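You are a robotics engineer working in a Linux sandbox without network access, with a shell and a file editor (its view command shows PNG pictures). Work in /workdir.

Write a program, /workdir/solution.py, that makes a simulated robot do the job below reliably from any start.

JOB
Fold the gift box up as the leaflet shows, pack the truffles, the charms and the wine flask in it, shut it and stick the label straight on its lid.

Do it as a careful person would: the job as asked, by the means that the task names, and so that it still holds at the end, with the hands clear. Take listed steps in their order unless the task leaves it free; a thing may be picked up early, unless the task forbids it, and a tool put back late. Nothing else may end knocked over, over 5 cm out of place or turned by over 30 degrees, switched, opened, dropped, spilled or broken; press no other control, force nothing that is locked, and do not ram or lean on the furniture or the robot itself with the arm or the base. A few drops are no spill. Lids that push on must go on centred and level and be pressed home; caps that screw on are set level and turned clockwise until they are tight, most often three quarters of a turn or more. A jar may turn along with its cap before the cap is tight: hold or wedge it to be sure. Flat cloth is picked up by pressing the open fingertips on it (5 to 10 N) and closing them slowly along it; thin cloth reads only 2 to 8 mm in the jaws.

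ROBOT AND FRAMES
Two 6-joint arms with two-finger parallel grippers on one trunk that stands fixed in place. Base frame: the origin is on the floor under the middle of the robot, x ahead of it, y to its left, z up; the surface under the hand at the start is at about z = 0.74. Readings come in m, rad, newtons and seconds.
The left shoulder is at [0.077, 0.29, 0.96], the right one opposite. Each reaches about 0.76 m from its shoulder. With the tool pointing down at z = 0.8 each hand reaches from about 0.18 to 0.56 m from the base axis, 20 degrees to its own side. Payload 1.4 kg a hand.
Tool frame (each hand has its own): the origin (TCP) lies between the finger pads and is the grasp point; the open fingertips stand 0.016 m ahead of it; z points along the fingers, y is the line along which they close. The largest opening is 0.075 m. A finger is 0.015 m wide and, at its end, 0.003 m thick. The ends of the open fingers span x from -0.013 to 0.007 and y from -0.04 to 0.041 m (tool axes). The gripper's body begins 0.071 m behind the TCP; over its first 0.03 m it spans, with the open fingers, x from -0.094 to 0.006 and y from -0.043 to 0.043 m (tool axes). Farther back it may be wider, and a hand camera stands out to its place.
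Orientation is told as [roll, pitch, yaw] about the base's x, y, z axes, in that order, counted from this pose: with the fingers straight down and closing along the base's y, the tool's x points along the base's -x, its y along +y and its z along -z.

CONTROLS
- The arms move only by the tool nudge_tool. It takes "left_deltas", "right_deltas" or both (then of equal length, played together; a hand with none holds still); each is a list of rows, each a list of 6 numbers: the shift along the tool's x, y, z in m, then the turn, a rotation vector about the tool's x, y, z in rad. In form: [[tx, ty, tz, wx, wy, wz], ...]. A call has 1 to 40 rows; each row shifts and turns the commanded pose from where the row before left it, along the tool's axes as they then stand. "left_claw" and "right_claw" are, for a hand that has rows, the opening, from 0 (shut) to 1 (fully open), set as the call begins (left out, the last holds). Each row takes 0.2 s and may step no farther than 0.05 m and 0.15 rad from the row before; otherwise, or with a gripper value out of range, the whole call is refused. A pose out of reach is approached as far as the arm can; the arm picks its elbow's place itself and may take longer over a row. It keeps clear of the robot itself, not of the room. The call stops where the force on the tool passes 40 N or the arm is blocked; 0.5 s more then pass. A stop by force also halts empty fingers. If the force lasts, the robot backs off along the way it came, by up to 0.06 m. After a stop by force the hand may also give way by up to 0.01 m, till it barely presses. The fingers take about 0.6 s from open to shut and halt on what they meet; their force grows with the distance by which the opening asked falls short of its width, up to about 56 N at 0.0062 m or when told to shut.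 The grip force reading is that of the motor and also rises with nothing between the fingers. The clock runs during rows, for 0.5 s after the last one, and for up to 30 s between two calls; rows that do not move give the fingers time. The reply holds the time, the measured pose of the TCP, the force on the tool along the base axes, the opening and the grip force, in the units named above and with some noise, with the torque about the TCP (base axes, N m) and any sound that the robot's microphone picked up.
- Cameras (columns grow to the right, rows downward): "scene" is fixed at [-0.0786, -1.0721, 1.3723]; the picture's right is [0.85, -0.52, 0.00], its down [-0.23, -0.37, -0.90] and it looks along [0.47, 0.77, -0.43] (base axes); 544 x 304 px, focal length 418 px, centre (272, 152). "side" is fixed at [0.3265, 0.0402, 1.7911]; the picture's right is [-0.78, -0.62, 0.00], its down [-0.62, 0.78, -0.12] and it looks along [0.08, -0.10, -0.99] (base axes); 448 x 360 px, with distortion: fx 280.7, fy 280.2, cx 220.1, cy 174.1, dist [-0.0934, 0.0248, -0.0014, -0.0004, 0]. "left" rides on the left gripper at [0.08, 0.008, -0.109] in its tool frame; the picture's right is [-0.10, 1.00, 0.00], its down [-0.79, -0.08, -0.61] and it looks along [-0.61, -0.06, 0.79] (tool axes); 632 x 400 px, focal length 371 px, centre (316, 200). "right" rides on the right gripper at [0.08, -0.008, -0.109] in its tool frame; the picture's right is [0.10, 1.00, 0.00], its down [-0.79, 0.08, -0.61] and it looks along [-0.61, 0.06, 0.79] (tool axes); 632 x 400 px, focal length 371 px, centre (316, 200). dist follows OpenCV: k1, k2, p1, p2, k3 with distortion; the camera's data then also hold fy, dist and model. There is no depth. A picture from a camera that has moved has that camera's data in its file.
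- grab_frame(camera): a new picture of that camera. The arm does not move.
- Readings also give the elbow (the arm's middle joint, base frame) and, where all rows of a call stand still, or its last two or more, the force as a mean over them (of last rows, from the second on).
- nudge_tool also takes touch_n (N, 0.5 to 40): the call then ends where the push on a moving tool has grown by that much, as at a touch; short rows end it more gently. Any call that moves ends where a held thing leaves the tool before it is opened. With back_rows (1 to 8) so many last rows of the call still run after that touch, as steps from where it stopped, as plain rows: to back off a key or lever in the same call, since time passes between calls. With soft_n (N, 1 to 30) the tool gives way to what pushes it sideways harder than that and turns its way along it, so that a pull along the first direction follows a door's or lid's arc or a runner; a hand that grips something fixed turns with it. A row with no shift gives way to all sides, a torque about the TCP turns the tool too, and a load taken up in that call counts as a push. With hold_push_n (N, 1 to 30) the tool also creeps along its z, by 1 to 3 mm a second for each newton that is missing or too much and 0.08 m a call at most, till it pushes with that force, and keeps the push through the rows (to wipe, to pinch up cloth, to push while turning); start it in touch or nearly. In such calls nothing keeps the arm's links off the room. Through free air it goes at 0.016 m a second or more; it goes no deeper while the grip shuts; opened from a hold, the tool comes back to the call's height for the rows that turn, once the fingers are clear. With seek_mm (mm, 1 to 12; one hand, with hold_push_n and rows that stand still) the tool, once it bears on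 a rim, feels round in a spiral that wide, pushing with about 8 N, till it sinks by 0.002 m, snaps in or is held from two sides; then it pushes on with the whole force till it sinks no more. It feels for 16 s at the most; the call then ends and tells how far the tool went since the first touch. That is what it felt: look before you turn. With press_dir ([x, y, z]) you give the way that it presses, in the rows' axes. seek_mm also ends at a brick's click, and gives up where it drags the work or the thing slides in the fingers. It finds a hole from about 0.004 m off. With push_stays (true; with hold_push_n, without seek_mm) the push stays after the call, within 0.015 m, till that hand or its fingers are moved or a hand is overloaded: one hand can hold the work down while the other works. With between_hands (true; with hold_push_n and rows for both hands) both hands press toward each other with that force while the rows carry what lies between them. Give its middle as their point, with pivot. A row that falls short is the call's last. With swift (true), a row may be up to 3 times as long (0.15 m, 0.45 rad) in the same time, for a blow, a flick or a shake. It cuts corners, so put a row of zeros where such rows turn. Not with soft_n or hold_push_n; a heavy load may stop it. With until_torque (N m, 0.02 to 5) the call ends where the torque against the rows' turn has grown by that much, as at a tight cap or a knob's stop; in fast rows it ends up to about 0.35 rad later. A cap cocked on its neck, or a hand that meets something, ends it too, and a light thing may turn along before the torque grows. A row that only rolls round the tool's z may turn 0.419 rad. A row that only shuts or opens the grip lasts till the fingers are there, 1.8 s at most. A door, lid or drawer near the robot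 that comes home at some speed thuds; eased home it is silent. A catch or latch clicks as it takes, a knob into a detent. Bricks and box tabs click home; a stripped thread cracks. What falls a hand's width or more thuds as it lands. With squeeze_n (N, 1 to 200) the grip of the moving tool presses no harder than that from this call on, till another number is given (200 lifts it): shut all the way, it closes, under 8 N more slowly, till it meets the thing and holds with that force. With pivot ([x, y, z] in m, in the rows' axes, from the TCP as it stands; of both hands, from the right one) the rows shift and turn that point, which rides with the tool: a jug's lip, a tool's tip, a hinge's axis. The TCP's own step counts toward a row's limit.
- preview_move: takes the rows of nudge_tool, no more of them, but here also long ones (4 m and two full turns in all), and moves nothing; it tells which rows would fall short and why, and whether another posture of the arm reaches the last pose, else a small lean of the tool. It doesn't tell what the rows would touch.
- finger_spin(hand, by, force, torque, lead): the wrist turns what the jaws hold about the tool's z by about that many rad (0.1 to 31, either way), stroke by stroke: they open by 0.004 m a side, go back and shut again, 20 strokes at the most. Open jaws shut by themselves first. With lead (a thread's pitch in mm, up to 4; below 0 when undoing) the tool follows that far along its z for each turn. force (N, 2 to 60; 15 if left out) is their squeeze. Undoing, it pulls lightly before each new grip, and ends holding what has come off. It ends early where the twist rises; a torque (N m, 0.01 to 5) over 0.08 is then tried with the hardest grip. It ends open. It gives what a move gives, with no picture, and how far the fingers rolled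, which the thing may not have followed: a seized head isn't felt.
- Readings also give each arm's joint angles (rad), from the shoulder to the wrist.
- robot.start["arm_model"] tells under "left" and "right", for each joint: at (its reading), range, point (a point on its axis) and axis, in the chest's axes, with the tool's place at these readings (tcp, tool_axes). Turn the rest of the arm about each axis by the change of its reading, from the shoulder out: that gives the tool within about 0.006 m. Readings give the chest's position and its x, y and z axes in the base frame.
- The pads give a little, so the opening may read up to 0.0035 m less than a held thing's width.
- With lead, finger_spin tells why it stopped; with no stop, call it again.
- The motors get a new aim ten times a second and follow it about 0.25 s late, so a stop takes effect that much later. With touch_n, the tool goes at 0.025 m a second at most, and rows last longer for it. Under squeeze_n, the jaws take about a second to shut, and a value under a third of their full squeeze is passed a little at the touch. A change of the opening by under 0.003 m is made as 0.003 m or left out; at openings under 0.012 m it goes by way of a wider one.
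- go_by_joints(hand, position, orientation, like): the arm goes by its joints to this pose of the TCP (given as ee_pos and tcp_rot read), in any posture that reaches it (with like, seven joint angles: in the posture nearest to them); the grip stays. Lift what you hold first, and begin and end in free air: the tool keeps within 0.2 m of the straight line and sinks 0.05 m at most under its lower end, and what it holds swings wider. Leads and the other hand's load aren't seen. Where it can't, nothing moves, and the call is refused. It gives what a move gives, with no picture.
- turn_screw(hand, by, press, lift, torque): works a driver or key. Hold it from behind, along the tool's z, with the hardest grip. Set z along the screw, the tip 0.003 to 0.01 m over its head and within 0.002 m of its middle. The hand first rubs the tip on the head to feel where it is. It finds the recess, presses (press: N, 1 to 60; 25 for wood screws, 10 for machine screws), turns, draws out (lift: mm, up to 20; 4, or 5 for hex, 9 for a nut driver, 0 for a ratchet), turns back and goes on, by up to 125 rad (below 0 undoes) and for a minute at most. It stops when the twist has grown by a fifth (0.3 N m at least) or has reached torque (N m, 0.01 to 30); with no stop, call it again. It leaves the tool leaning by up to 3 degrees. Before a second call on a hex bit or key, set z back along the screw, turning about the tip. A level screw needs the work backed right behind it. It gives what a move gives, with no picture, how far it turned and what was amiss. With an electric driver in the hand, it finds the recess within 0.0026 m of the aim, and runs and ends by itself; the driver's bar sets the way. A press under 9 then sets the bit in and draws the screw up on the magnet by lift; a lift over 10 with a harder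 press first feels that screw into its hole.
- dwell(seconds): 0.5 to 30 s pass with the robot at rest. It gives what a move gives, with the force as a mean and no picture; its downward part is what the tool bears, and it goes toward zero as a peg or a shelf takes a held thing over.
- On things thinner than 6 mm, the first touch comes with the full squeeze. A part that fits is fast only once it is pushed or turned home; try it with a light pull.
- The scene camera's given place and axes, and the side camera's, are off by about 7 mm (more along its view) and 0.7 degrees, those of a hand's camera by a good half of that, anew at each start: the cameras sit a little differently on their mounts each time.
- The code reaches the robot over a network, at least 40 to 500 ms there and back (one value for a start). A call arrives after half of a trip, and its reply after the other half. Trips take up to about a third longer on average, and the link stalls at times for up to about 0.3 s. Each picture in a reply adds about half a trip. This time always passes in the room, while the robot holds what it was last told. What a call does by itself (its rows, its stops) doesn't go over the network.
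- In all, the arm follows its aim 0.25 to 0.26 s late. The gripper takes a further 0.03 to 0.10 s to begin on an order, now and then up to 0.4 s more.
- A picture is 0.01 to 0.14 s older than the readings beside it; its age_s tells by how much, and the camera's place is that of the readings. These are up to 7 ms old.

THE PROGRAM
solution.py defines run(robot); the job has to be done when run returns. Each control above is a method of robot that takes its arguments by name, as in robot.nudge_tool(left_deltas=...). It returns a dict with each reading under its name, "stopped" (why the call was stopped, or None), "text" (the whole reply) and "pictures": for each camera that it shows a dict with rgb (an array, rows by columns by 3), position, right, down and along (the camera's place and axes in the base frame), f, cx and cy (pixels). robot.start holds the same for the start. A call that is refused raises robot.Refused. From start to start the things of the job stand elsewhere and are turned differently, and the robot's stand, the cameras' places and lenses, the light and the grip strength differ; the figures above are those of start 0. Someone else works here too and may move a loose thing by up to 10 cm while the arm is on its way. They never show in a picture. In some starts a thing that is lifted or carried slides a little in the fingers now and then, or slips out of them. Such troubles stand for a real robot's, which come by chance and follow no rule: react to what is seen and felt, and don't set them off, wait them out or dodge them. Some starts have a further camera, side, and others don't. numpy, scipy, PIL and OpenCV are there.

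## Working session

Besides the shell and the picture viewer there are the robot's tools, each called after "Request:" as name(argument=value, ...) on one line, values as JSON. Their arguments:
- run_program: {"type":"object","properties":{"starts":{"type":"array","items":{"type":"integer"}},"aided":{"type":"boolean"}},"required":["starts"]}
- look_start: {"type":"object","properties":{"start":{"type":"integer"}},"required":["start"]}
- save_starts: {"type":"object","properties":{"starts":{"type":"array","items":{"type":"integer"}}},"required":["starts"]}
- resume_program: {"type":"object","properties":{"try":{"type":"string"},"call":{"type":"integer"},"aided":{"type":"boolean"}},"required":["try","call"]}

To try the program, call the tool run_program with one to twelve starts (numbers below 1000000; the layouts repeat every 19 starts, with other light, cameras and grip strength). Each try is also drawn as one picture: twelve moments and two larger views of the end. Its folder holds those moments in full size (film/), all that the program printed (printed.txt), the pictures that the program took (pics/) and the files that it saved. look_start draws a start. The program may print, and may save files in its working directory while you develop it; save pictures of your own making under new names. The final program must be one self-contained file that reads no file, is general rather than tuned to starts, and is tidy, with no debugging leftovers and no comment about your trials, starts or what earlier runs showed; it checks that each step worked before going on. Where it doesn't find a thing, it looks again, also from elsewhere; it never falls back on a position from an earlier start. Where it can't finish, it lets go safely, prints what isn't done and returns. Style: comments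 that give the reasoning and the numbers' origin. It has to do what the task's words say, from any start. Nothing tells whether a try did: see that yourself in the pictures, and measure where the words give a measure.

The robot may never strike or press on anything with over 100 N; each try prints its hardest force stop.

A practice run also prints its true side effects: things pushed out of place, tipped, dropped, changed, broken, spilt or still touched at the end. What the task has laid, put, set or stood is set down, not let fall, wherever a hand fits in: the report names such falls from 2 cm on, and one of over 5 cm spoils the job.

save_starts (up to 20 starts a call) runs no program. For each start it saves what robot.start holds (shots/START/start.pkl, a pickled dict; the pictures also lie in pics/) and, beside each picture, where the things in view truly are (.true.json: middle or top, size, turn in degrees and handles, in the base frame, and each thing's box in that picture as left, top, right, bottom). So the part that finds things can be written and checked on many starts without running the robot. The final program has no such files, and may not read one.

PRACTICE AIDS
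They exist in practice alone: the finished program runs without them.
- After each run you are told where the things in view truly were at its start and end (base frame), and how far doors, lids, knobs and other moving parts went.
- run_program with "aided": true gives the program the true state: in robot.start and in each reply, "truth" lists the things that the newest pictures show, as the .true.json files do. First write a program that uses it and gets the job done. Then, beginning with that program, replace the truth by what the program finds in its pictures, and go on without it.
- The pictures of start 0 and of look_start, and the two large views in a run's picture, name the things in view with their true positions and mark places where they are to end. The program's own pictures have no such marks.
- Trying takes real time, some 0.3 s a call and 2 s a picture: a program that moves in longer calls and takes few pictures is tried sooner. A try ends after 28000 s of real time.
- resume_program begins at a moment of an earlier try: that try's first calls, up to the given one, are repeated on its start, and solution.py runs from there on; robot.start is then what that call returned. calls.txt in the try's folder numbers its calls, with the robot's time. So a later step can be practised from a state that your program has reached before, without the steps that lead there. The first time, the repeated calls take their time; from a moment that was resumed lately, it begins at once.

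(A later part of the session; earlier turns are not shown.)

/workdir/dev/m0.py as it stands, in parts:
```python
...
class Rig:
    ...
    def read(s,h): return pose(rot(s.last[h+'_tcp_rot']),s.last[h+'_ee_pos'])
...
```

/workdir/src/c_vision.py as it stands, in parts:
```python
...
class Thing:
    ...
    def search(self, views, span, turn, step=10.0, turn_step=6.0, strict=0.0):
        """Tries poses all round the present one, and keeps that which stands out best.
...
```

View /workdir/v/a.png

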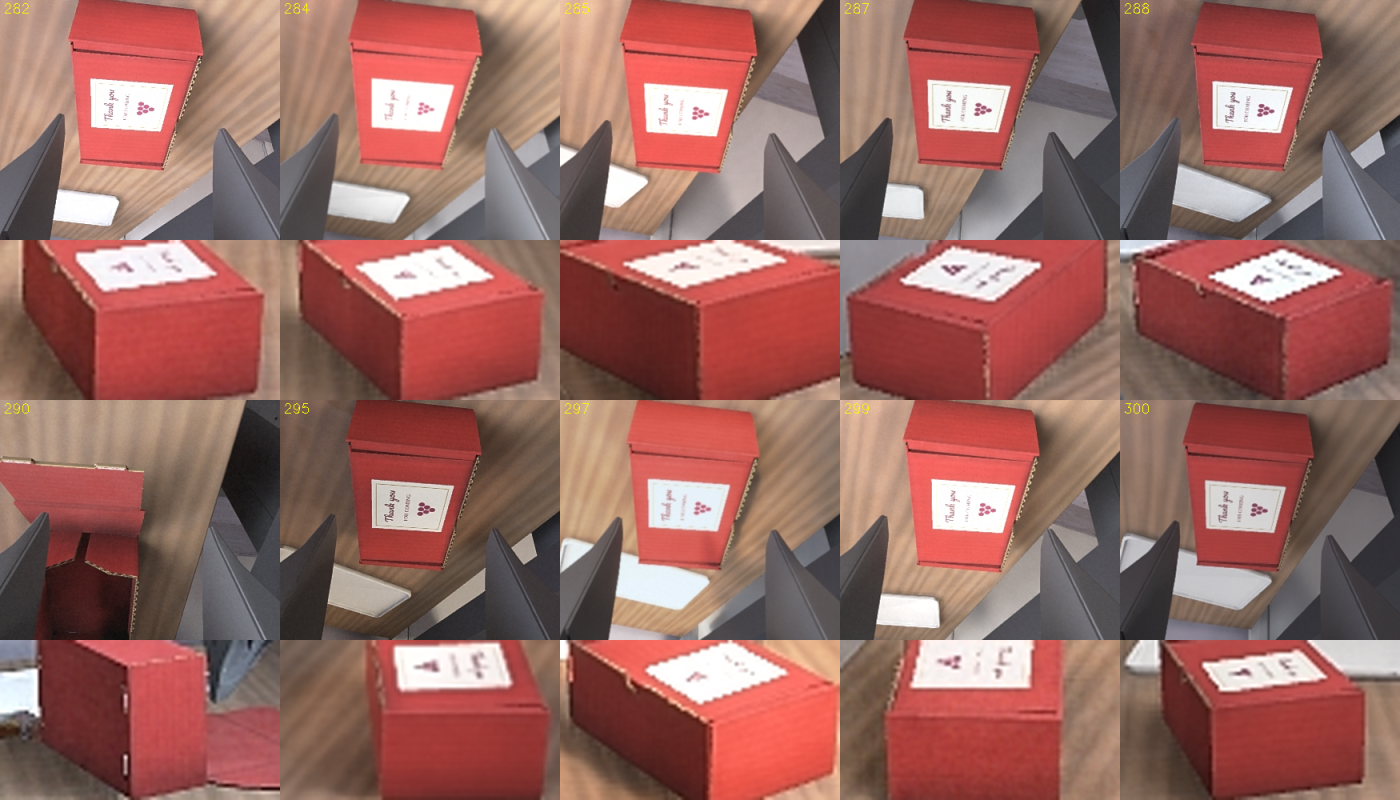

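```bash
cd /workdir && cat src/d_worker.py
```

```text
# ---------------------------------------------------------------- eye and hand together

BASE = np.eye(4)
SETTLE = 8          # rows at rest: after a quick move the hand arrives a second after its readings
WALL_BEYOND_TRAY = 185      # the table ends 150 mm or more left of the tray's middle, short of a wall
# Places to look from, and the hand's yaw there. FAR takes in a whole side flap, and FACING
# shows a wing of the upright lid against the table.
NEAR, FAR, FACING = (-30, 150, 145, -90), (-40, 205, 165, -90), (-35, 150, 185, 0)


class Worker(Rig):
    """Keeps track of where things are, and moves the hands in the box's frame."""

    def __init__(self, robot):
        super().__init__(robot)
        self.box = Thing(PANELS, red_card, CARD, solid=False)
        self.tray = Thing.block((270, 150), grey, (0, 12))
        self.feeder = Thing.block((120, 118), grey, (0, 75))
        self.scene = camera_pose(robot.start["pictures"]["scene"])
        self.screens = []               # hulls that hide parts of the box from the cameras
        self.room = [0.0, 1e3]          # x between which the table is free
        self.holds = {}                 # side: (the box frame that it keeps to, its waypoint)
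        self.retries = 0                # how often the present step has failed
        for arm in self.arm.values():
            arm.mount = inv(arm.read) @ camera_pose(robot.start["pictures"][arm.name])

    # ------------------------------------------------------------ moving

    def frame(self, side):
        """A hand that holds the box must not follow each new estimate, or it would drag it."""
        return self.holds[side][0] if side in self.holds else self.box.frame

    def go(self, side, ways, opening=None, frame=None, **options):
        self.both({side: ways}, None if opening is None else {side: opening}, frame, **options)

    def both(self, paths, opening=None, frame=None, **options):
        paths = {s: [way.within(self.frame(s) if frame is None else frame) for way in path]
                 for s, path in paths.items()}
        why = self.play(paths, opening, **options)
        if why:
            raise Trouble(why)

    def wait(self, seconds):
        self.call("dwell", seconds=seconds)

    def park(self, *sides):
        """Out of the other arm's way, over the tray or the feeder."""
        self.both({s: [Way(attitude(-25 * s, 0, 10 * s), (310, 320 * s, TABLE_Z + 170))]
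                   for s in sides}, frame=BASE)

    def pinches(self, side):
        """Whether there is card between the shut jaws: one layer reads 2 mm, a rolled wall 9."""
        return 1 < self.arm[side].width < 14

    def withdraw(self, side):
        """Draws a hand back along its fingers and up, from wherever it has got to."""
        arm = self.arm[side]
        arm.rebase(arm.told)
        if self.pinches(side):
            self.play({side: [arm.way.but(rest=3)]}, {side: 28})
        self.holds.pop(side, None)
        if arm.way.p[2] < TABLE_Z + 160:
            way = arm.way.but(back=70, step=15)
            self.play({side: [way, way.but((0, 30 * side, max(0, TABLE_Z + 130 - way.p[2])))]})

    def leaning(self, side, ways, frame):
        """The first of the waypoints in reach, with the wrist leant toward the shoulder if need be."""
        for lean, way in itertools.product((0, 5, 10, 15, 20, 27, 35), ways):
            toward = apply(inv(frame), self.arm[side].chain.points[0]) - way.p
            axis = np.cross((0, 0, 1), toward) / np.linalg.norm(toward[:2])
            leant = way.but(R=expm(np.radians(lean) * axis) @ way.R)
            if self.arm[side].reaches([leant], frame):
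                return leant
        raise Trouble("a place is out of the %s arm's reach" % NAME[side])

    def touch(self, side, R, xy, height=0.0, point=TIP, force=10.0):
        """Presses on something of known height, and corrects the arm's height by it."""
        arm = self.arm[side]
        for _ in range(5):
            self.go(side, [Way(R, (*xy, height + 4), point, step=12),
                           Way(R, (*xy, height), point, (0, 0, -force), step=4, rest=2)])
            T = arm.true()
            low = apply(T, lowest(T[:3, :3], arm.width))[2] - TABLE_Z
            push = max(arm.felt[2], 0)
            arm.shift[2] += height - low - FLEX * push + (push < 4)
            if push >= 4:
                return
        raise Trouble("the fingers don't find the table")

    def bear(self, side, way):
        """Presses down hard, and eases off if it comes out harder still: at 40 N the arm is stopped."""
        arm = self.arm[side]
        for _ in range(3):
            self.go(side, [way.but(rest=2)])
            excess = arm.felt[2] + way.force[2]
            if excess < 3:
                return
            arm.shift[2] -= (excess - 1) / 2        # upright, the arm gives 1 mm to some 2 N

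    # ------------------------------------------------------------ looking

    def view(self, side, picture=None, doubt=None, screened=True):
        """A picture from a hand's camera, or with side None from the scene camera."""
        name = NAME.get(side, "scene")
        picture = picture or self.robot.grab_frame(camera=name)["pictures"][name]
        if side is None:
            view = View(picture, self.scene, self.box.frame[:3, 3], doubt or (1.5, 0.2))
            view.hide([SHELF], 3)
        else:
            arm = self.arm[side]
            T = pose(None, -arm.shift) @ arm.true()
            view = View(picture, T @ arm.mount, apply(T, TIP), doubt or (4.0, 0.7))
            view.hide([apply(T, hull) for hull in hand_hulls(arm.width)[:-2]], 6)
        others = [hull for s in NAME if s != side for hull in robot_hulls(self.arm[s])]
        view.hide(others + self.screens * screened, 2 if side is None else 8)
        return view

    def settle(self, side, way, frame, opening=None):
        """Goes to a waypoint in free air, and comes to rest there for a picture."""
        self.go(side, [way.but(rest=SETTLE)], opening, frame)
        arm = self.arm[side]
        if np.linalg.norm(arm.read[:3, 3] - arm.told[:3, 3]) > 4:       # it has lost count
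            arm.rebase(arm.read)

    def aim(self, side, R, target, distance, opening=OPENING):
        """Puts a point of the base frame into the upper half of a hand's picture, above the fingers."""
        point = apply(self.arm[side].mount, (0, -0.24 * distance, distance))
        ways = [Way(turn_z(turn) @ R, target, point) for turn in (0, 20, -20)]
        T = self.leaning(side, ways, BASE).pose()
        self.settle(side, Way(T[:3, :3], apply(T, TIP)), BASE, opening)

    def glance(self, side, screened=True):
        """A view that is trusted, so that what it shows is placed relative to the hand."""
        view, shift = self.view(side, doubt=(2.0, 0.2), screened=screened), self.arm[side].shift
        view.T, view.pivot = pose(None, shift) @ view.T, view.pivot + shift
        return view

    def adopt(self, side, view):
        """Takes over what a fit has found of the error in a hand's place."""
        arm = self.arm[side]
        arm.correct(view.pivot - apply(arm.true(), TIP))

    def look(self, side, creases=None, spot=NEAR):
        """Finds the box anew with a hand's camera, from that hand's side, and the scene camera.

        `creases` = {name: how far its angle may be off}. Gives the two views.
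        """
        for k in range(3):
            X, Y, Z, first = spot
            lean = max(0, 14 - (Y - 150) / 4)       # near the box the other arm needs room
            Y, Z = Y + 15 * k, Z + 30 * k           # each new look is from farther off
            ways = [Way(attitude(yaw * side, 0, lean * side), (X + ahead, side * Y, Z))
                    for yaw in np.linspace(first, -45, 4)[:3] for ahead in (0, 25, 50, 80)]
            self.settle(side, self.leaning(side, ways, self.box.frame), self.box.frame, OPENING)
            views, before = [self.view(side), self.view(None)], copy.copy(self.box)
            if self.match(views, creases or {}, k):
                self.adopt(side, views[0])
                return views
            self.box = before
        raise Trouble("the box isn't seen")

    def has_moved(self, views):
        """Whether the views show the box elsewhere than it stood."""
        seen, reaches = copy.copy(self.box), (8, 6, 4, 3, 3)
        if seen.fit(views, (8, 3), reaches=reaches) < 0.6:      # it is far off, or the light is dim
            seen.search(views, 120, 18)
            seen.fit(views, (15, 4), reaches=reaches)
        return np.linalg.norm((seen.frame - self.box.frame)[:3, 3]) > 12

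    def match(self, views, creases, lost):
        """Fits the box to the views: first coarsely by area, then finely by its edges."""
        if lost:
            self.box.search(views, 40 if self.holds else 120, 18)
        for crease, doubt in creases.items():
            if doubt >= 8:
                self.box.measure(views, crease, np.arange(-4 * doubt, 4 * doubt + 1, 4))
        # The scene camera's view may be dim and half hidden; a very good fit in the hand's will do.
        return self.box.fit(views, (8, 3), creases) > 0.7 or self.box.on_edge(views[:1]) > 0.83

    # ------------------------------------------------------------ finding the way about

    def calibrate(self):
        """Finds the blank, and from several views of it the errors of joints and cameras."""
        pictures = self.robot.start["pictures"]
        self.box.frame = planar(370, -40, 0)    # the middle of what both hands can reach
        views = [self.view(s, pictures[NAME[s]], (12, 4)) for s in NAME]
        self.box.search(views + [self.view(None, pictures["scene"])], 190, 54, 12)
        self.park(LEFT, RIGHT)
        for k in range(3):
            scene = self.view(None, doubt=(10, 0.8))
            self.box.search([scene], 110, 30)
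            self.box.fit([scene], (30, 10), reaches=(8, 6, 4, 3, 3))
            guess, sights = self.box.frame, []
            placed = [self.sight_blank(s, guess, sights) for s in NAME]
            enough = all(sum(sight[0] == s for sight in sights) >= 3 for s in NAME)
            # Failing the fingertips, a camera's given place has to do.
            if enough and (all(placed) or k == 2) and self.solve_errors(guess, sights) < 4:
                break
        else:
            raise Trouble("the views of the blank don't agree")
        scene = self.view(None, doubt=(12, 0.8))
        self.box.fit([scene], (0.5, 0.2), reaches=(10, 8, 6, 4, 3, 3))
        self.scene = scene.T

    def sight_blank(self, s, guess, sights):
        """Adds views from one hand: its readings and its camera's pose over the blank.

        Gives whether they also showed where the camera sits on the hand.
        """
        arm, views = self.arm[s], []
        target = (np.clip(guess[0, 3], 330, 400), guess[1, 3] + 40 * s, TABLE_Z)
        for yaw, lean_x, lean_y, distance in ((-45, -15, 0, 320), (0, 0, 25, 300), (-45, 0, 40, 300),
                                              (-90, 0, 25, 270), (-90, -5, 0, 250)):
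            self.aim(s, attitude(s * yaw, lean_x, s * lean_y), target, distance)
            view, blank = self.view(s, doubt=(30, 10)), copy.copy(self.box)
            views.append(view)
            for span in (70, 40, 40):
                blank.search([view], span, 12)
                if blank.fit([view], (0.01, 0.01), reaches=(45, 35, 25, 16, 10, 6, 4, 3, 3)) > 0.8:
                    # Beside the picture's own doubt, sag and play give 1.5 mm and 0.4 degrees.
                    doubt = blank.covariance[3:, 3:] + np.diag([1.5] * 3 + [0.4] * 3) ** 2
                    sights.append((s, arm.q, arm.read, inv(blank.frame) @ view.T,
                                   np.linalg.inv(np.linalg.cholesky(doubt))))
                    self.solve_errors(guess, sights)
                    break
        place = camera_place(views, arm.mount, arm.width)
        if place is not None:
            arm.mount[:3, 3] = place
        self.park(s)
        return place is not None

    def solve_errors(self, guess, sights):
        """Sets the arms' errors and the blank's pose that explain the views best.

        Gives the worst miss, in standard deviations.
        """

        def misses(x):
            self.box.frame = pose(None, (*x[:2], 0)) @ guess @ pose(turn_z(x[2]))
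            for arm, errors in zip(self.arm.values(), x[3:].reshape(2, 9)):
                arm.set_errors(errors[:6], errors[6:])
            rows = []
            for s, q, read, camera, weight in sights:
                T = self.arm[s].calibrated(q, read)
                seen = self.box.frame @ camera @ inv(self.arm[s].mount)
                turn = np.degrees(logm(T[:3, :3] @ seen[:3, :3].T))
                rows.append(weight @ np.r_[apply(T, TIP) - apply(seen, TIP), turn])
            return np.concatenate(rows)

        # The scene camera places the blank within 15 mm. The three joints of a wrist are off by
        # some degrees and the others hardly, yet at the start the tool is within a few mm.
        prior = np.array([15, 15, 1] + [0.5, 0.6, 0.5, 3, 2.5, 5, 3, 5, 2] * 2)
        x = least_squares(lambda x: np.r_[misses(x), x / prior], np.zeros(len(prior))).x
        worst = np.abs(misses(x)).max()
        for arm in self.arm.values():
            arm.rebase(arm.told)
        return worst

    def find_beside(self, s, thing, R):
        """Finds the tray or the feeder, which stand some 100 mm off the blank's sides."""
        for x, beside in ((420, 350), (380, 430), (460, 280)):
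            thing.frame = planar(x, self.box.frame[1, 3] + beside * s, 0)
            for span in (140, 40):
                self.aim(s, R, apply(thing.frame, (0, 0, thing.heights[1])), 380)
                thing.frame = planar(*thing.frame[:2, 3], 0)
                views = [self.view(s), self.view(None)]
                thing.search(views, span, 42)
                seen = copy.copy(thing)
                if seen.fit(views[:1], (15, 8)) > 0.6:
                    thing.frame = seen.frame
                    return self.park(s)
        raise Trouble("the tray or the label feeder isn't found")

    def survey(self):
        """Finds what the folding has to keep clear of."""
        self.find_beside(LEFT, self.tray, attitude(-90, 0, -15))       # leaning away from the wall
        self.find_beside(RIGHT, self.feeder, attitude(0))
        self.screens = self.feeder.hulls()
        # The table reaches at least as near as the things on it. The leaflet stands at its back.
        x = np.vstack(self.box.hulls())[:, 0]
        self.room = [min(x.min(), np.vstack(self.tray.hulls() + self.screens)[:, 0].min()),
                     max(x.max() + 20, 665)]

    # ------------------------------------------------------------ choosing where to work

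    def rehearse(self, work):
        """Plays `work` on a stand-in that only takes notes, in the box's frame.

        Gives each hand's waypoints, and points that the hands will sweep.
        """
        ways, widths, swept = {s: [] for s in NAME}, {s: 40 for s in NAME}, []

        def note(paths, opening=None, frame=None, **_):
            stand_in.clicks += 1
            widths.update(opening or {})
            for s, path in paths.items() if frame is None else ():
                swept.extend(apply(way.pose(), hand_points(widths[s])) for way in path)
                for way in path:
                    if not ways[s] or way.but(step=25).rows_from(ways[s][-1]) > 1:
                        ways[s].append(way)

        stand_in = copy.copy(self)
        stand_in.box, stand_in.holds, stand_in.both = copy.copy(self.box), dict(self.holds), note
        stand_in.wait = stand_in.touch = stand_in.bear = stand_in.look = lambda *_, **__: []
        stand_in.pinches = lambda _: True
        work(stand_in)
        return ways, np.vstack(swept)

    def find_place(self, preferred, work):
        """The box frame nearest to `preferred` = (x, y, yaw) in which `work` can be done."""
        ways, swept = self.rehearse(work)
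        outermost = swept[cv2.convexHull(swept[:, :2].astype(np.float32), returnPoints=False)[:, 0]]
        swept = np.unique(4 * np.round(swept[swept[:, 2] < 90] / 4), axis=0)
        card = np.vstack([apply(T, self.box.rim[name][:, 0])
                          for name, T in panel_poses(self.box.angles).items()])
        # The goods stand 25 mm high on the tray, and the label overhangs the feeder by 23.
        blocks = [(self.tray.frame, corners((-135, 135), (-75, 75), (-99, 12))),
                  (self.tray.frame, corners((-112, 112), (-55, 55), (-99, 25))),
                  (self.feeder.frame, corners((-83, 60), (-60, 60), (-99, 76)))]

        def cost(place):
            frame = planar(*place)
            short = [self.arm[s].shortfall(ways[s], frame, 6, 40) for s in NAME]
            short += [8 - clearance(apply(inv(T) @ frame, np.vstack([swept, card])), block)
                      for T, block in blocks]
            short += [min(self.room[0], 270) - apply(frame, self.box.outline["floor"])[:, 0].min(),
                      apply(frame, card)[:, 0].max() - self.room[1],
                      apply(frame, outermost)[:, 1].max() - self.tray.frame[1, 3] - WALL_BEYOND_TRAY]
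            return 10 * np.maximum(short, 0).sum() + np.linalg.norm((place - preferred) * (1, 0.4, 2.5))

        start = np.array([preferred[0] + 15, self.box.frame[1, 3], preferred[2]])
        simplex = start + np.vstack([(0, 0, 0), np.diag([25, 40, 8])])
        return planar(*minimize(cost, start, method="Nelder-Mead", options={
            "initial_simplex": simplex, "xatol": 2, "fatol": 4, "maxfev": 90}).x)
```

```bash
cd /workdir && grep -n "^def \|^class \|    def " src/a_geom.py src/b_arm.py src/e_fold.py | awk -F: '{printf "%s:%s%s\n", substr($1,5,1),$2,$3}' | tr -s ' ' | sed 's/(self[^)]*)//' | tr '\n' ';' ; echo; python3 - <<'E'
import re
def show(f,names):
    s=open(f).read()
    for n in names:
        m=re.search(r'^( *)def %s\(.*?(?=^\1def |^\1class |^class |^def |\Z)'%n,s,re.S|re.M)
        if m: print(m.group(0).rstrip()+'\n')
for f in ('src/a_geom.py','src/b_arm.py','src/c_vision.py'): show(f,['hand_hulls','hand_points','clearance','robot_hulls','make_goods','hulls','reaches','attitude'])
show('src/e_fold.py',['attempt','carry','take_wall','let_go','wall_grip'])
E
cat src/g_run.py
```

```text
a:41def expm(rotvec);a:45def logm(R);a:49def pose(R=None, p=(0, 0, 0));a:57def inv(T);a:61def apply(T, points);a:65def turn_z(angle);a:69def planar(x, y, yaw, z=TABLE_Z);a:73def yaw_of(T);a:77def about(point, rotvec_deg);a:83def corners(xs, ys, zs);a:87def clearance(points, block);a:93def cosd(a);a:97def sind(a);a:101def attitude(yaw, lean_x=0.0, lean_y=0.0);a:106class Chain;a:110 def __init__;a:119 def forward;a:130 def inverse;a:161def _both(half);a:165def _make_panels();a:201def panel_poses(angles, panels=PANELS);a:213def lowest(R, width=0.0);b:17def hand_hulls(width);b:30def hand_points(width);b:36class Trouble(Exception);b:40class Way;b:46 def __init__, step=40.0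, rest=0);b:51 def pose;b:54 def within;b:59 def but, back=0.0, **changes);b:66 def rows_from;b:73 def blend;b:79class Arm;b:82 def __init__;b:92 def update;b:100 def rebase;b:106 def set_errors;b:115 def calibrated;b:120 def true;b:123 def fell_short;b:139 def correct;b:144 def astray;b:147 def aimed;b:152 def command;b:158 def shortfall;b:174 def reaches;b:178class Rig;b:181 def __init__;b:186 def call;b:194 def play;b:214 def _send;b:246 def _rows_done;b:264 def _split(poses);b:278 def _rows(poses);e:8def on_panel(name, angles, X, Y, gap=0.0);e:14def front_grip(s, out=30, Y=62, z=35, tilt=0);e:20def wall_grip(s, out=0);e:25def lid_grip(back);e:35class Folder(Worker);e:38 def attempt;e:59 def check;e:69 def take;e:70 def grip();e:80 def hold;e:84 def take_front;e:87 def take_wall;e:91 def let_go;e:98 def carry;e:114 def make_room;e:120 def barred(frame, spare);e:136 def corner(h, gap, z, squeeze=0.0, step=40);e:160 def lift_front;e:177 def pin(push, against=0.0);e:180 def beside(tilt, X, z, force=(0, 0, 0), step=40);e:183 def lifting(angle, tilt, push, up=0.0, under=0.0);e:222 def flip;e:231 def swung(angle, inward=0.0, onward=0.0, high=0.0, tilt=8);e:271 def overfold_front;e:278 def across(angle, push=0.0, above=0.0, step=5);e:298 def set_front;e:314 def take_lid;e:335 def fold_back_ear;e:340 def at(wall, angle, yaw, lean_x, lean_y, push=0.0, gap=4);e:359 def fold_front_ear;e:367 def at(angle, yaw, lean_x, lean_y, push=0.0, gap=4);e:386 def raise_flap;e:391 def fork(Y, z, lean=48, force=(0, 0, 0), step=12);e:394 def at(angle, radius, lean, push=0.0);e:412 def roll_wall;e:418 def stick(angle, radius, lean, push=0.0);e:423 def over(angle, radius, lean, push=3.0);e:438 def pinch_wall;e:449 def lock_wall;e:480 def seat_wall;e:490 def raise_walls;e:493 def work(job);e:510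 def fold_left_ears;e:511 def work(job);e:520 def fold_left_side;e:521 def work(job);e:533 def fold_right_side;e:534 def work(job);
def clearance(points, block):
    """How far the nearest point keeps outside an upright block, given by its corners."""
    beyond = np.maximum(block.min(0) - points, points - block.max(0))
    return (np.linalg.norm(np.maximum(beyond, 0), axis=1) + np.minimum(beyond.max(1), 0)).min()

def attitude(yaw, lean_x=0.0, lean_y=0.0):
    """Fingers down and turned by yaw; then the wrist leans toward +X and +Y."""
    return expm(np.radians([-lean_y, lean_x, 0])) @ turn_z(yaw) @ FINGERS_DOWN

def hand_hulls(width):
    """Convex pieces that cover a gripper as pictured, in its tool frame; the fingers come first."""
    # Sections of a finger: z, x of its sloping side, thickness.
    sections = ((16, -6, 3), (0, -19, 6), (-21, -37, 17), (-41, -63, 25), (-55, -92, 26))
    fingers = [np.array([(x, g * (width / 2 + y), z) for z, slope, thick in sections[k:k + 2]
                         for x, y in ((slope, 0), (slope, 0.7 * thick), (6, 0), (6, thick))], float)
               for g in (-1, 1) for k in range(len(sections) - 1)]
    return fingers + [corners((-95, 5), (-55, 55), (-57, -101)),        # racks and body
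                      corners((-76, -12), (-32, 32), (-100, -230)),     # wrist motors
                      corners((-20, 103), (-28, 28), (-87, -132))]      # camera on its arm


@functools.cache

def hand_points(width):
    """The corners of those pieces, and the points half way between them."""
    return np.vstack([(a + b) / 2 for hull in hand_hulls(width)
                      for a, b in itertools.combinations_with_replacement(hull, 2)])

    def reaches(self, ways, frame, margin=4.0):
        return self.shortfall(ways, frame, margin) <= 0

def robot_hulls(arm):
    """Convex pieces that cover an arm and its hand, in the base frame."""
    hand = [apply(arm.true(), hull) for hull in hand_hulls(arm.width)]
    joints = arm.chain.forward(arm.q + arm.offsets)[2] + arm.stand
    joints = [joints[0] * (1, 1, 0) + (0, 0, 870), *joints[1:5], hand[-2].mean(0)]
    cube = corners(*[(-42, 42)] * 3)
    return hand + [np.vstack([a + cube, b + cube]) for a, b in zip(joints, joints[1:])]

def make_goods():
    """The three goods in the order of packing, as measured; each is long along its Y."""
    # The flask's wine shows at its shoulder and round a white label; its neck is gilt.
    flask = Thing({"body": (None, None, None, _both([(-23, 39), (23, 39)])),
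                   "neck": (None, None, None, [(-7, 39), (7, 39), (7, 61), (-7, 61)])}, amber, (10, 21))
    flask.inside["body"] = np.vstack([corners((-16, -6, 6, 16), (-33, -29, 30, 34), [0]),
                                      corners((-20, 20), (-15, 0, 15), [0])])
    flask.inside["neck"] = corners((-3, 3), [50], [0])
    label = [(-17, -29), (17, -29), (17, 19.5), (-17, 19.5)]
    flask.marks.insert(0, Thing({"body": (None, None, None, label)}, paper, (21, 21)))
    # Shadows are as dark as the truffles' box, but a gilt line runs round its lid.
    truffles = Thing.block((50, 105), dark, (5, 22))
    line = Thing.block((45.5, 100), gilt, (22, 22))
    line.inside["body"] = line.rim["body"][:, 0] - 1.2 * line.rim["body"][:, 2]
    truffles.marks = [line]
    return {"truffles": truffles,
            "charms": Thing.block((50, 80), teal, (5, 21)),
            "wine flask": flask}

    def hulls(self):
        return [apply(self.frame @ T, np.vstack([self.outline[name] + (0, 0, z) for z in self.heights]))
                for name, T in panel_poses(self.angles, self.panels).items()]

    def attempt(self, what, side, step, *arguments, tries=3):
        """Runs a step, which checks its own result, till it has worked.

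        In between, the hand on `side` looks where the box has got to, unless that is None.
        """
        holding = set(self.holds)
        for k in range(tries):
            self.retries = k
            try:
                return step(*arguments)
            except Trouble as trouble:
                why = trouble
            for s in NAME:
                if s in holding and s in self.holds:
                    self.hold(s, 8)
                else:
                    self.withdraw(s)
            if side:
                self.look(side, LOOSE)
        raise Trouble("%s: %s" % (what, why))

    def carry(self, side, preferred, work, push):
        """Slides the held box to a place that suits `work`, near `preferred` = (x, y, yaw)."""
        place, (frame, way) = self.find_place(preferred, work), self.holds[side]
        beside = (0, -150 * side, 0)
        if np.linalg.norm(apply(place, beside) - apply(self.box.frame, beside)) > 30:
            self.park(-side)
        for ahead in (0, 10, 20):       # the shelf may bar the hand sooner than was thought
            self.box.frame, last = pose(None, (ahead, 0, 0)) @ place, self.box.frame
            frame = self.box.frame @ inv(last) @ frame
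            self.holds[side] = frame, way
            with contextlib.suppress(Trouble):
                return self.go(side, [way.but((0, 0, 2)), way.but(force=(0, 0, -push), rest=2)])
        raise Trouble("the box can't be moved to where it is needed")

    # ------------------------------------------------------------ the front and back walls

    def take_wall(self, side, push, above=0):
        way = wall_grip(side).but((0, 0, above))
        self.take(side, way, [way.but(back=85, step=40, rest=2)], 34, push)

    def let_go(self, side):
        way = self.holds[side][1]
        self.hold(side, 0)
        back = (95 - way.p[2]) / -way.R[2, 2] if way.p[2] < 95 else 90
        self.go(side, [way.but(rest=2), way.but(back=back)], 27)
        del self.holds[side]

def wall_grip(s, out=0):
    """The jaws deep on a rolled side wall; the wrist leans away from the upright lid."""
    return Way(attitude(0, -13, out * s), (-25, 90 * s, 10), step=15)



def run(robot):
    job = Job(robot)
    steps = job.steps()
    for k, (_, step) in enumerate(steps):
        try:
            step()
        except Exception as trouble:        # whatever it is, the hands have to let go safely
            print("Stopped (%s). Not done: %s." % (trouble, ", ".join(what for what, _ in steps[k:])))
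            break
    job.stand_back()
```

```bash
cd /workdir && for r in 142_start260 144_start249 151_start276; do echo == $r; grep -B1 -A2 "in the jaws" runs/$r/dbg.txt | cut -c1-330 | head -5; c=$(grep "in the jaws" runs/$r/dbg.txt | head -1 | awk '{print substr($2,2)}'); awk -v c=$c '$1>=c-14 && $1<=c {printf "%s:%s:%s ", $1,$2,substr($4,1,5)}' runs/$r/calls.txt; echo; done; cat dev/j1.py; wc -l src/x_dev.py; cat src/x_dev.py | head -120
```

```text
== 142_start260
   !! stopped in row 5 (left hand): the held thing left the tool; the commanded pose is now the measured one
688 c291 pack_item wine flask  TROUBLE it isn't in the jaws | B=89 F=89 lbe=90 lfe=90 li=86 lo=90 lt=93 rbe~90 rfe~90 ri~86 ro~90 rt~93 box(361 0 y27 t0)
    look L v75 q1.00  e(-3.5 -0.4 y0.2) li+4 lt-3 rt-3 ri+4 sh [-2.3  2.4 -0.0]
    item v79 flask e(0.4 -8.8 y-2.2)
277:635.4:nudge 278:635.6:grab_ 279:638.4:nudge 280:638.6:grab_ 281:640.6:nudge 282:643.5:nudge 283:645.5:nudge 284:648.4:nudge 285:648.5:grab_ 286:651.4:nudge 287:653.7:nudge 288:656.0:nudge 289:658.9:nudge 290:659.1:grab_ 291:660.9:nudge 
== 144_start249
   !! stopped in row 6 (left hand): the held thing left the tool; the commanded pose is now the measured one
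595 c238 pack_item truffles  TROUBLE it isn't in the jaws | B~89 F=89 b=89 lbe=90 lfe=90 li=87 lo=90 lt=92 rbe~90 rfe~90 ri~86 ro~90 rt~94 box(356 5 y26 t0)
    look L v59 q0.98  e(3.0 0.3 y0.1) li+3 ri+4 rt-4 sh [-0.5  2.3  0.0]
    item v63 ffles e(1.3 1.9 y-0.1) [472.0 391.0   6.0] [387.0 378.0   8.0] [555.0 403.0  98.0]
224:537.4:nudge 225:539.1:nudge 226:540.2:nudge 227:541.3:nudge 228:542.4:nudge 229:545.2:nudge 230:548.1:nudge 231:550.0:nudge 232:552.0:nudge 233:554.7:nudge 234:557.0:nudge 235:560.4:nudge 236:561.5:nudge 237:564.6:nudge 238:568.2:nudge 
== 151_start276
   !! stopped in row 6 (left hand): the held thing left the tool; the commanded pose is now the measured one
638 c248 pack_item truffles  TROUBLE it isn't in the jaws | B~89 F=89 b=90 lbe=90 lfe=90 li=86 lo=90 lt=93 rbe~90 rfe~90 ri~86 ro~90 rt~93 box(359 -4 y27 t0)
    look L v61 q1.00  e(-1.5 5.0 y-0.5) li+4 lt-3 rt-3 ri+4 sh [-0.4  1.0 -1.9]
    item v65 ffles e(-5.0 6.5 y-0.7) [370.0 297.0  -9.0] [285.0 308.0  -8.0] [453.0 283.0  82.0]
234:579.2:nudge 235:581.1:nudge 236:582.3:nudge 237:583.6:nudge 238:584.8:nudge 239:587.9:nudge 240:590.9:nudge 241:593.0:nudge 242:595.1:nudge 243:597.6:nudge 244:600.1:nudge 245:602.8:nudge 246:604.0:nudge 247:606.8:nudge 248:610.5:nudge 

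def run(robot):
    g=robot.g=Dev(robot);g.watch=();g.main()
142 src/x_dev.py

import pickle,sys,io,time
np.set_printoptions(precision=1,floatmode='fixed',suppress=True,linewidth=170)
LOG=open('dbg.txt','w')
def dbg(*a): print(*a,file=LOG,flush=True)
SHORT={'front wall':('F','front'),'back wall':('B','back'),'lid':('L','lid'),'tuck flap':('T','tuck')}
for s_ in NAME:
    for n_,k_,p_ in(('front ear','fe','front ear'),('back ear','be','back ear'),('outer wall','o','outer'),('wall top','t','top'),('inner wall','i','inner'),('lid wing','w','wing')): SHORT[NAME[s_]+' '+n_]=(NAME[s_][0]+k_,(p_,s_))
CODE={v[1]:v[0] for v in SHORT.values()}
def xyy(T): return np.array([T[0,3],T[1,3],yaw_of(T)])
def tframe(t,z=TABLE_Z): return planar(t['centre'][0]*1e3,t['centre'][1]*1e3,(t['yaw']+270)%360-180,z)
class _P(pickle.Pickler):
    def persistent_id(s,o):
        if (isinstance(o,type) or type(o).__name__=='function') and globals().get(getattr(o,'__name__',None)) is o: return o.__name__
def dump(o,f): _P(open(f,'wb')).dump(o)
def undump(f,G=None):
    class U(pickle.Unpickler):
        def persistent_load(s,n): return (G or globals())[n]
    return U(open(f,'rb')).load()
def jpg(p): return dict(p,rgb=cv2.imencode('.png',np.asarray(p['rgb']))[1])
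Arm.stand=np.zeros(3);Worker.retries=0
class Hooks:
    base=0;nview=0;keep=True
    def init_dev(s): s.truth={};s.note(s.robot.start)
    def note(s,r):
        for t in r.get('truth') or []: s.truth[t['name']]=dict(t,seen=r.get('time_s'))
        s.now=r.get('time_s') or getattr(s,'now',0)
    def tang(s): return {SHORT[n[9:]][1]:t['now'] for n,t in s.truth.items() if n[9:] in SHORT}
    def ttext(s):
        old={SHORT[n[9:]][1] for n,t in s.truth.items() if n[9:] in SHORT and (t['seen'] or 0)<s.now-.01};o=['%s%s%.0f'%(CODE[k],'=~'[k in old],v) for k,v in s.tang().items() if abs(v)>1.9];t=s.truth.get('gift box')
        if 'back' in old and t:
            for h in NAME:
                e=s.truth.get('gift box %s back ear'%NAME[h])
                if e and ('back ear',h) not in old:
                    p=apply(inv(tframe(t)),1e3*np.array(e['centre']));B=np.arange(30,100,.5);o.append('b=%.0f'%B[np.abs(56.5+36.2*cosd(B)-25.4*sind(e['now'])*sind(B)-p[0]).argmin()]);break
        return ' '.join(sorted(o))+(' box(%.0f %.0f y%.0f t%.0f)'%(*xyy(tframe(t)),t['tilt']) if t else '')
    def call(s,tool,**k):
        r=super().call(tool,**k);s.reply=r;s.note(r)
        ex=[l for l in r['text'].split('\n') if l and not l.startswith(('left_','right_','chest','time_s','left joints','right joints','stops so far'))]
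        for h,A in s.arm.items():
            if tool!='grab_frame' and np.linalg.norm(A.felt)>30 and getattr(s,'stage','')!='lock_wall': dbg('   FF c%d'%(s.base+s.robot._n-1),getattr(s,'stage',''),'LR'[h<0],A.felt.round().astype(int))
        if ex and tool!='grab_frame': dbg('   !!',' '.join(ex).replace('out of reach, approached as far as the arm can','')[:200])
        return r
    def view(s,side,picture=None,doubt=None,screened=True):
        name=NAME.get(side,'scene')
        if not picture: r=s.robot.grab_frame(camera=name);s.note(r);picture=r['pictures'][name]
        if s.keep: s.nview+=1;dump(dict(side=side,pic=jpg(picture),state=s.state(),tag=getattr(s,'stage','')),'view%03d.pkl'%s.nview)
        return super().view(side,picture,doubt,screened)
    def state(s): return {k:v for k,v in s.__dict__.items() if k not in('robot','reply','watch','split','snap')}
    def save(s,name):
        dump(s.state(),name+'.pkl');dbg('SAVED',name,'call',s.base+s.robot._n-1,'t=%.0f'%s.now)

def sh(a):
    return ' '.join('LR'[x<0] if x in(1,-1) and isinstance(x,int) else x if isinstance(x,str) else CODE.get(x,'') if isinstance(x,tuple) and isinstance(x[0],str) else '' for x in a if not isinstance(x,(dict,np.ndarray,Way,Thing,list)) and not callable(x))
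def traced(name):
    def f(s,*a,**k):
        if 'both' in s.__dict__: return getattr(super(Dev,s),name)(*a,**k)
        old=getattr(s,'stage','');s.stage=name;c=s.base+s.robot._n-1
        if s.keep: dump(s.state(),'c%d.pkl'%c)
        try: r=getattr(super(Dev,s),name)(*a,**k)
        except Trouble as t: dbg('%.0f c%d'%(s.now,c),name,sh(a),'TROUBLE',t,'|',s.ttext());raise
        finally: s.stage=old
        if name not in s.quiet: dbg('%.0f c%d'%(s.now,c),name,sh(a),'|',s.ttext())
        return r
    return f
class Dev(Hooks,Job):
    quiet=()
    def __init__(s,robot,state=None,base=0):
        if state:
            s.__dict__.update(undump('/workdir/runs/'+state+'.pkl'));s.robot=robot;s.base=base;s.note(robot.start)
        else: Job.__init__(s,robot);s.init_dev()
    def err(s,thing,name,mod=360,turn=0):
        t=s.truth.get(name)
        if not t: return ''
        e=xyy(thing.frame)-xyy(tframe(t));e[2]=(e[2]+turn+mod/2)%mod-mod/2;return '%s e(%.1f %.1f y%.1f)'%(name[-5:],*e)
    def aerr(s):
        T=s.tang();return ' '.join('%s%+.0f'%(CODE[k],s.box.angles.get(k,0)-v) for k,v in T.items() if abs(s.box.angles.get(k,0)-v)>2.5)
    def look(s,side,*a,**k):
        r=super().look(side,*a,**k);dbg('    look','LR'[side<0],'v%d q%.2f'%(s.nview-1,getattr(s,'q_',0)),s.err(s.box,'gift box')[5:],s.aerr(),'sh',s.arm[side].shift);return r
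    watch=()
    split=();snap=False
    def play(s,paths,*a,**k):
        if s.stage in s.split and len(paths)==1 and len(next(iter(paths.values())))>1:
            (h,W),=paths.items()
            for w in W:
                r=s.play({h:[w]},*a,**k)
                if r: break
            return r
        r=super().play(paths,*a,**k)
        if s.stage in s.watch:
            o=[]
            for h in paths:
                A=s.arm[h];F=inv(s.frame(h));o.append('%s %s>%s F%s w%.0f'%('LR'[h<0],apply(F,A.way.p).round().astype(int),apply(F@A.true(),A.way.point).round().astype(int),A.felt.round().astype(int),A.width))
            if s.snap: s.view(next(iter(paths)));o.append('v%d'%s.nview)
            dbg('      c%d'%(s.base+s.robot._n-1),*o,'|',s.ttext())
        return r
    stage=''
    def settle(s,side,way,frame,opening=None):
        a=s.arm[side];s.go(side,[way.but(rest=SETTLE)],opening,frame);d=np.linalg.norm(a.read[:3,3]-a.told[:3,3])
        if d>2.5: dbg('    settle off %.1f'%d)
        if d>4: a.rebase(a.read)
    def match(s,views,*a):
        r=super().match(views,*a);s.q_=np.concatenate([s.box.edges(v,3)[4] for v in views]).mean() if hasattr(views[0],'T') else 1
        if not r: dbg('    nomatch v%d %.2f'%(s.nview-1,s.q_))
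        return r
    def calibrate(s):
        super().calibrate();dbg('%.0f cal'%s.now,s.err(s.box,'gift box'),*[np.r_[np.degrees(a.offsets[3:]),a.stand] for a in s.arm.values()],'w%.1f'%s.worst)
    def bear(s,side,way):
        z=s.arm[side].shift[2];super().bear(side,way);dbg('    bear',s.arm[side].felt,'dz %.1f'%(s.arm[side].shift[2]-z))
    def solve_errors(s,*a): s.worst=super().solve_errors(*a);return s.worst
    def survey(s):
        super().survey();dbg('%.0f survey'%s.now,s.err(s.tray,'gift tray',180),s.err(s.feeder,'label feeder',90))
    def find_item(s,item):
        r=super().find_item(item);n=[k for k,v in s.goods.items() if v is item][0];dbg('    item v%d'%s.nview,s.err(item,n,180,90*(n=='wine flask')),*[xyy(tframe(s.truth[k])).round() for k in s.goods if k in s.truth]);return r
    def straddle(s,item,frame,grip):
        go=s.go;A=s.arm[1]
        def g2(*a,**k):
            go(*a,**k);T=inv(frame)@A.true();dbg('      strad low',apply(T,lowest(T[:3,:3],A.width)),'F',frame[:3,:3].T@A.felt,'M',frame[:3,:3].T@A.moment,'lean %.0f'%np.degrees(np.arcsin(grip.R[2,1])))
        s.go=g2
        try: return super().straddle(item,frame,grip)
```

```bash
cd /workdir && sed -n 40,78p src/b_arm.py; sed -n 186,262p src/b_arm.py; sed -n 120,142p src/x_dev.py; grep -n "def \|^[a-zA-Z_]* *=" tools/off.py | cut -c1-150; grep -n "rim\[name\]\[:, 0\]\|rim\[" src/[a-g]_*.py | cut -c1-140
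```

```text
class Way:
    """A waypoint: the tool's point `point` is at p, and exerts `force` (N) there.

    `step` is the travel per row of 0.2 s on the way to it, `rest` the rows spent there.
    """

    def __init__(self, R, p, point=TIP, force=(0, 0, 0), step=40.0, rest=0):
        self.R, self.p = R, np.array(p, float)
        self.point, self.force = np.array(point, float), np.array(force, float)
        self.step, self.rest = step, rest

    def pose(self):
        return pose(self.R, self.p - self.R @ self.point)

    def within(self, frame):
        R = frame[:3, :3]
        return Way(R @ self.R, apply(frame, self.p), self.point, R @ self.force,
                   self.step, self.rest)

    def but(self, by=(0, 0, 0), back=0.0, **changes):
        """The same waypoint, shifted, or drawn back along the fingers."""
        way = Way(self.R, self.p + by - back * self.R[:, 2], self.point, self.force, self.step)
        for name, value in changes.items():
            setattr(way, name, np.array(value, float) if name == "force" else value)
        return way

    def rows_from(self, last):
        travel = np.linalg.norm(self.p - apply(last.pose(), self.point))
        turn = np.linalg.norm(logm(last.R.T @ self.R))
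        load = np.linalg.norm(self.force - last.force)
        # A row may turn by 0.15 rad, and a push is built up by 8 N a row at most.
        return max(1, int(np.ceil(max(travel / self.step, turn / 0.125, load / 8) - 1e-6)))

    def blend(self, last, t):
        start = apply(last.pose(), self.point)
        return Way(last.R @ expm(t * logm(last.R.T @ self.R)), start + t * (self.p - start),
                   self.point, last.force + t * (self.force - last.force))


    def call(self, tool, **arguments):
        reply = getattr(self.robot, tool)(**arguments)
        for arm in self.arm.values():
            arm.update(reply)
        for line in reply["text"].splitlines():
            self.clicks += line.count("click") if line.startswith("heard") else 0
        return reply

    def play(self, paths, opening=None, **options):
        """Moves through paths = {side: [Way, ...]}, given in the base frame.

        Two paths run in step, waypoint by waypoint. `opening` = {side: mm} is set first.
        Gives why the move ended early, or None.
        """
        poses = {s: [] for s in paths}
        for k in range(max(map(len, paths.values()))):
            ways = {s: path[min(k, len(path) - 1)] for s, path in paths.items()}
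            n = max(way.rows_from(self.arm[s].way) for s, way in ways.items())
            rest = max(path[k].rest for path in paths.values() if k < len(path))
            for s, way in ways.items():
                arm = self.arm[s]
                poses[s] += [arm.command(way.blend(arm.way, (i + 1) / n)) for i in range(n)]
                poses[s] += [poses[s][-1]] * rest
                arm.way = way
        for s, width in (opening or {}).items():
            options[NAME[s] + "_claw"] = float(np.clip(width / OPENING, 0, 1))
        return self._send(poses, options)

    def _send(self, poses, options):
        """Sends the poses in calls of at most 40 rows, and takes up a call that has ended early."""
        restarts, why, fell_short = 0, None, {}
        while any(poses.values()) and restarts < 10:
            poses = self._split({s: [self.arm[s].told] + p for s, p in poses.items()})
            rows = {s: self._rows([self.arm[s].told] + p[:40]) for s, p in poses.items()}
            reply = self.call("nudge_tool", **{NAME[s] + "_deltas": rows[s] for s in rows}, **options)
            why, text = reply["stopped"], reply["text"]
            fell_short = dict(re.findall(r"(left|right) hand out of reach[^:]*: row (\d+)", text))
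            sent = min([40, *map(int, fell_short.values())])
            for s, p in poses.items():
                arm = self.arm[s]
                last, arm.told = [arm.told, *p[:sent]][-2:]
                if why:
                    arm.told = arm.read
                elif arm.name in fell_short:
                    arm.told = arm.fell_short(last, arm.told, text)
            if why:
                sent, restarts = self._rows_done(text, rows), restarts + 3
                if sent is None:
                    break
            elif fell_short:
                restarts += 1
                if sent < len(p):       # the arm may get past that row farther on
                    sent = min(sent + restarts, len(p) - 1)
            poses = {s: p[sent:] for s, p in poses.items()}
        if not (why or any(self.arm[s].astray() for s in poses if NAME[s] in fell_short)):
            return None
        for s in poses:
            self.arm[s].rebase(self.arm[s].told)
        return why or "a pose is out of reach"

    def _rows_done(self, text, rows):
        """How many rows ran before a stop, if it was a harmless one.

        Card that gives in the jaws is reported as lost, and the jolt of shutting jaws as a push
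        on a hand that stands still. The steps check their own grips.
        """
        stop = re.search(r"stopped in row (\d+) \((left|right)", text)
        if not stop:
            return None
        s = LEFT if stop[2] == "left" else RIGHT
        if s not in rows:       # the stop has taken the push off the holding hand
            aim, self.arm[s].told = self.arm[s].told, self.arm[s].read
            self._send({s: [aim]}, {})
        elif "held thing left" not in text and np.abs(rows[s])[:, :3].sum() > 0.002:
            return None
        return int(stop[1]) - 1

        try: return super().straddle(item,frame,grip)
        finally: del s.go
    def lg(s,*a): dbg('    ',*a,'v%d'%s.nview,np.round(getattr(s,'sc',0),2).tolist())
    def has_moved(s,views):
        b=copy.copy(s.box);q=b.fit([copy.copy(v) for v in views],(8,3),reaches=(8,6,4,3,3));r=super().has_moved(views)
        if r or q<.85: dbg('    moved',r,'v%d %.2f'%(s.nview,q),(xyy(b.frame)-xyy(s.box.frame)).round())
        return r
    def label_on_lid(s):
        r=super().label_on_lid();t=s.truth.get('label');dbg('    onlid v%d'%s.nview,xyy(r),'true',xyy(inv(tframe(s.truth['gift box']))@tframe(t)) if t else '');return r
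    def lies_in_box(s,*a):
        r=super().lies_in_box(*a);s.lg('inbox',r);return r
    def aim_label(s,R):
        r=super().aim_label(R);s.lg('aimed',xyy(inv(s.box.frame@LABEL_PLACE)@r));return r
    def find_label(s):
        super().find_label();dbg('    label v%d'%s.nview,s.err(s.label,'label',180),'sh',s.arm[-1].shift)
    def main(s,first=0,last=99):
        for k,(what,step) in list(enumerate(s.steps()))[first:last+1]:
            try: step()
            except (Trouble,s.robot.Refused) as t: print('STOP',what,t);dbg('STOP',what,t);return False
            s.save('s%d'%(k+1))
        if last>=99: s.stand_back()
        dbg('END',s.ttext(),*['%s%s'%(n[0],np.r_[apply(inv(tframe(s.truth['gift box'])),1e3*np.array(t['centre'])),(t['yaw']-s.truth['gift box']['yaw']+45)%90-45,t['tilt']].round().astype(int).tolist()) for n,t in sorted(s.truth.items()) if n in('truffles','charms','wine flask','label')]);return True
for n_ in 'make_room lift_front flip fold_back_ear fold_front_ear raise_flap pinch_wall overfold_front set_front take_lid roll_wall lock_wall seat_wall carry pack_item fold_wing fold_tuck close_lid peel_label lay_label press_label'.split(): setattr(Dev,n_,traced(n_))
5:def load(run,n):
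10:def overlay(v,things,text='',sc=.6,reach=3):
17:def sheet(ims,cols=4,out='/workdir/v/a.png'):
20:def st(f):
src/c_vision.py:152:            self.rim[name] = np.array(rim)
src/c_vision.py:157:            p, _, out = self.rim[name].transpose(1, 0, 2)
src/c_vision.py:192:            rim = self.rim[name] @ T[:3, :3].T
src/c_vision.py:193:            rim[:, 0] += T[:3, 3]
src/c_vision.py:195:            eye = view.T[:3, 3] - rim[:, 0]
src/c_vision.py:196:            upper = (eye @ T[:3, 2] > 0) ^ (self.solid & ((eye * rim[:, 2]).sum(1) > 0))
src/c_vision.py:197:            rim[:, 0] += np.where(upper, *self.heights[::-1])[:, None] * T[:3, 2]
src/c_vision.py:295:        ring = np.vstack([apply(poses[name], rim[::4, 0] + 1.2 * step * rim[::4, 2] + (0, 0, z))
src/c_vision.py:335:        points, along, _ = self.rim[name].transpose(1, 0, 2)
src/c_vision.py:410:    line.inside["body"] = line.rim["body"][:, 0] - 1.2 * line.rim["body"][:, 2]
src/d_worker.py:316:        card = np.vstack([apply(T, self.box.rim[name][:, 0])
src/f_pack.py:56:            outlined = mark.edges(view, 4)[4].sum() / len(mark.rim["body"])
```

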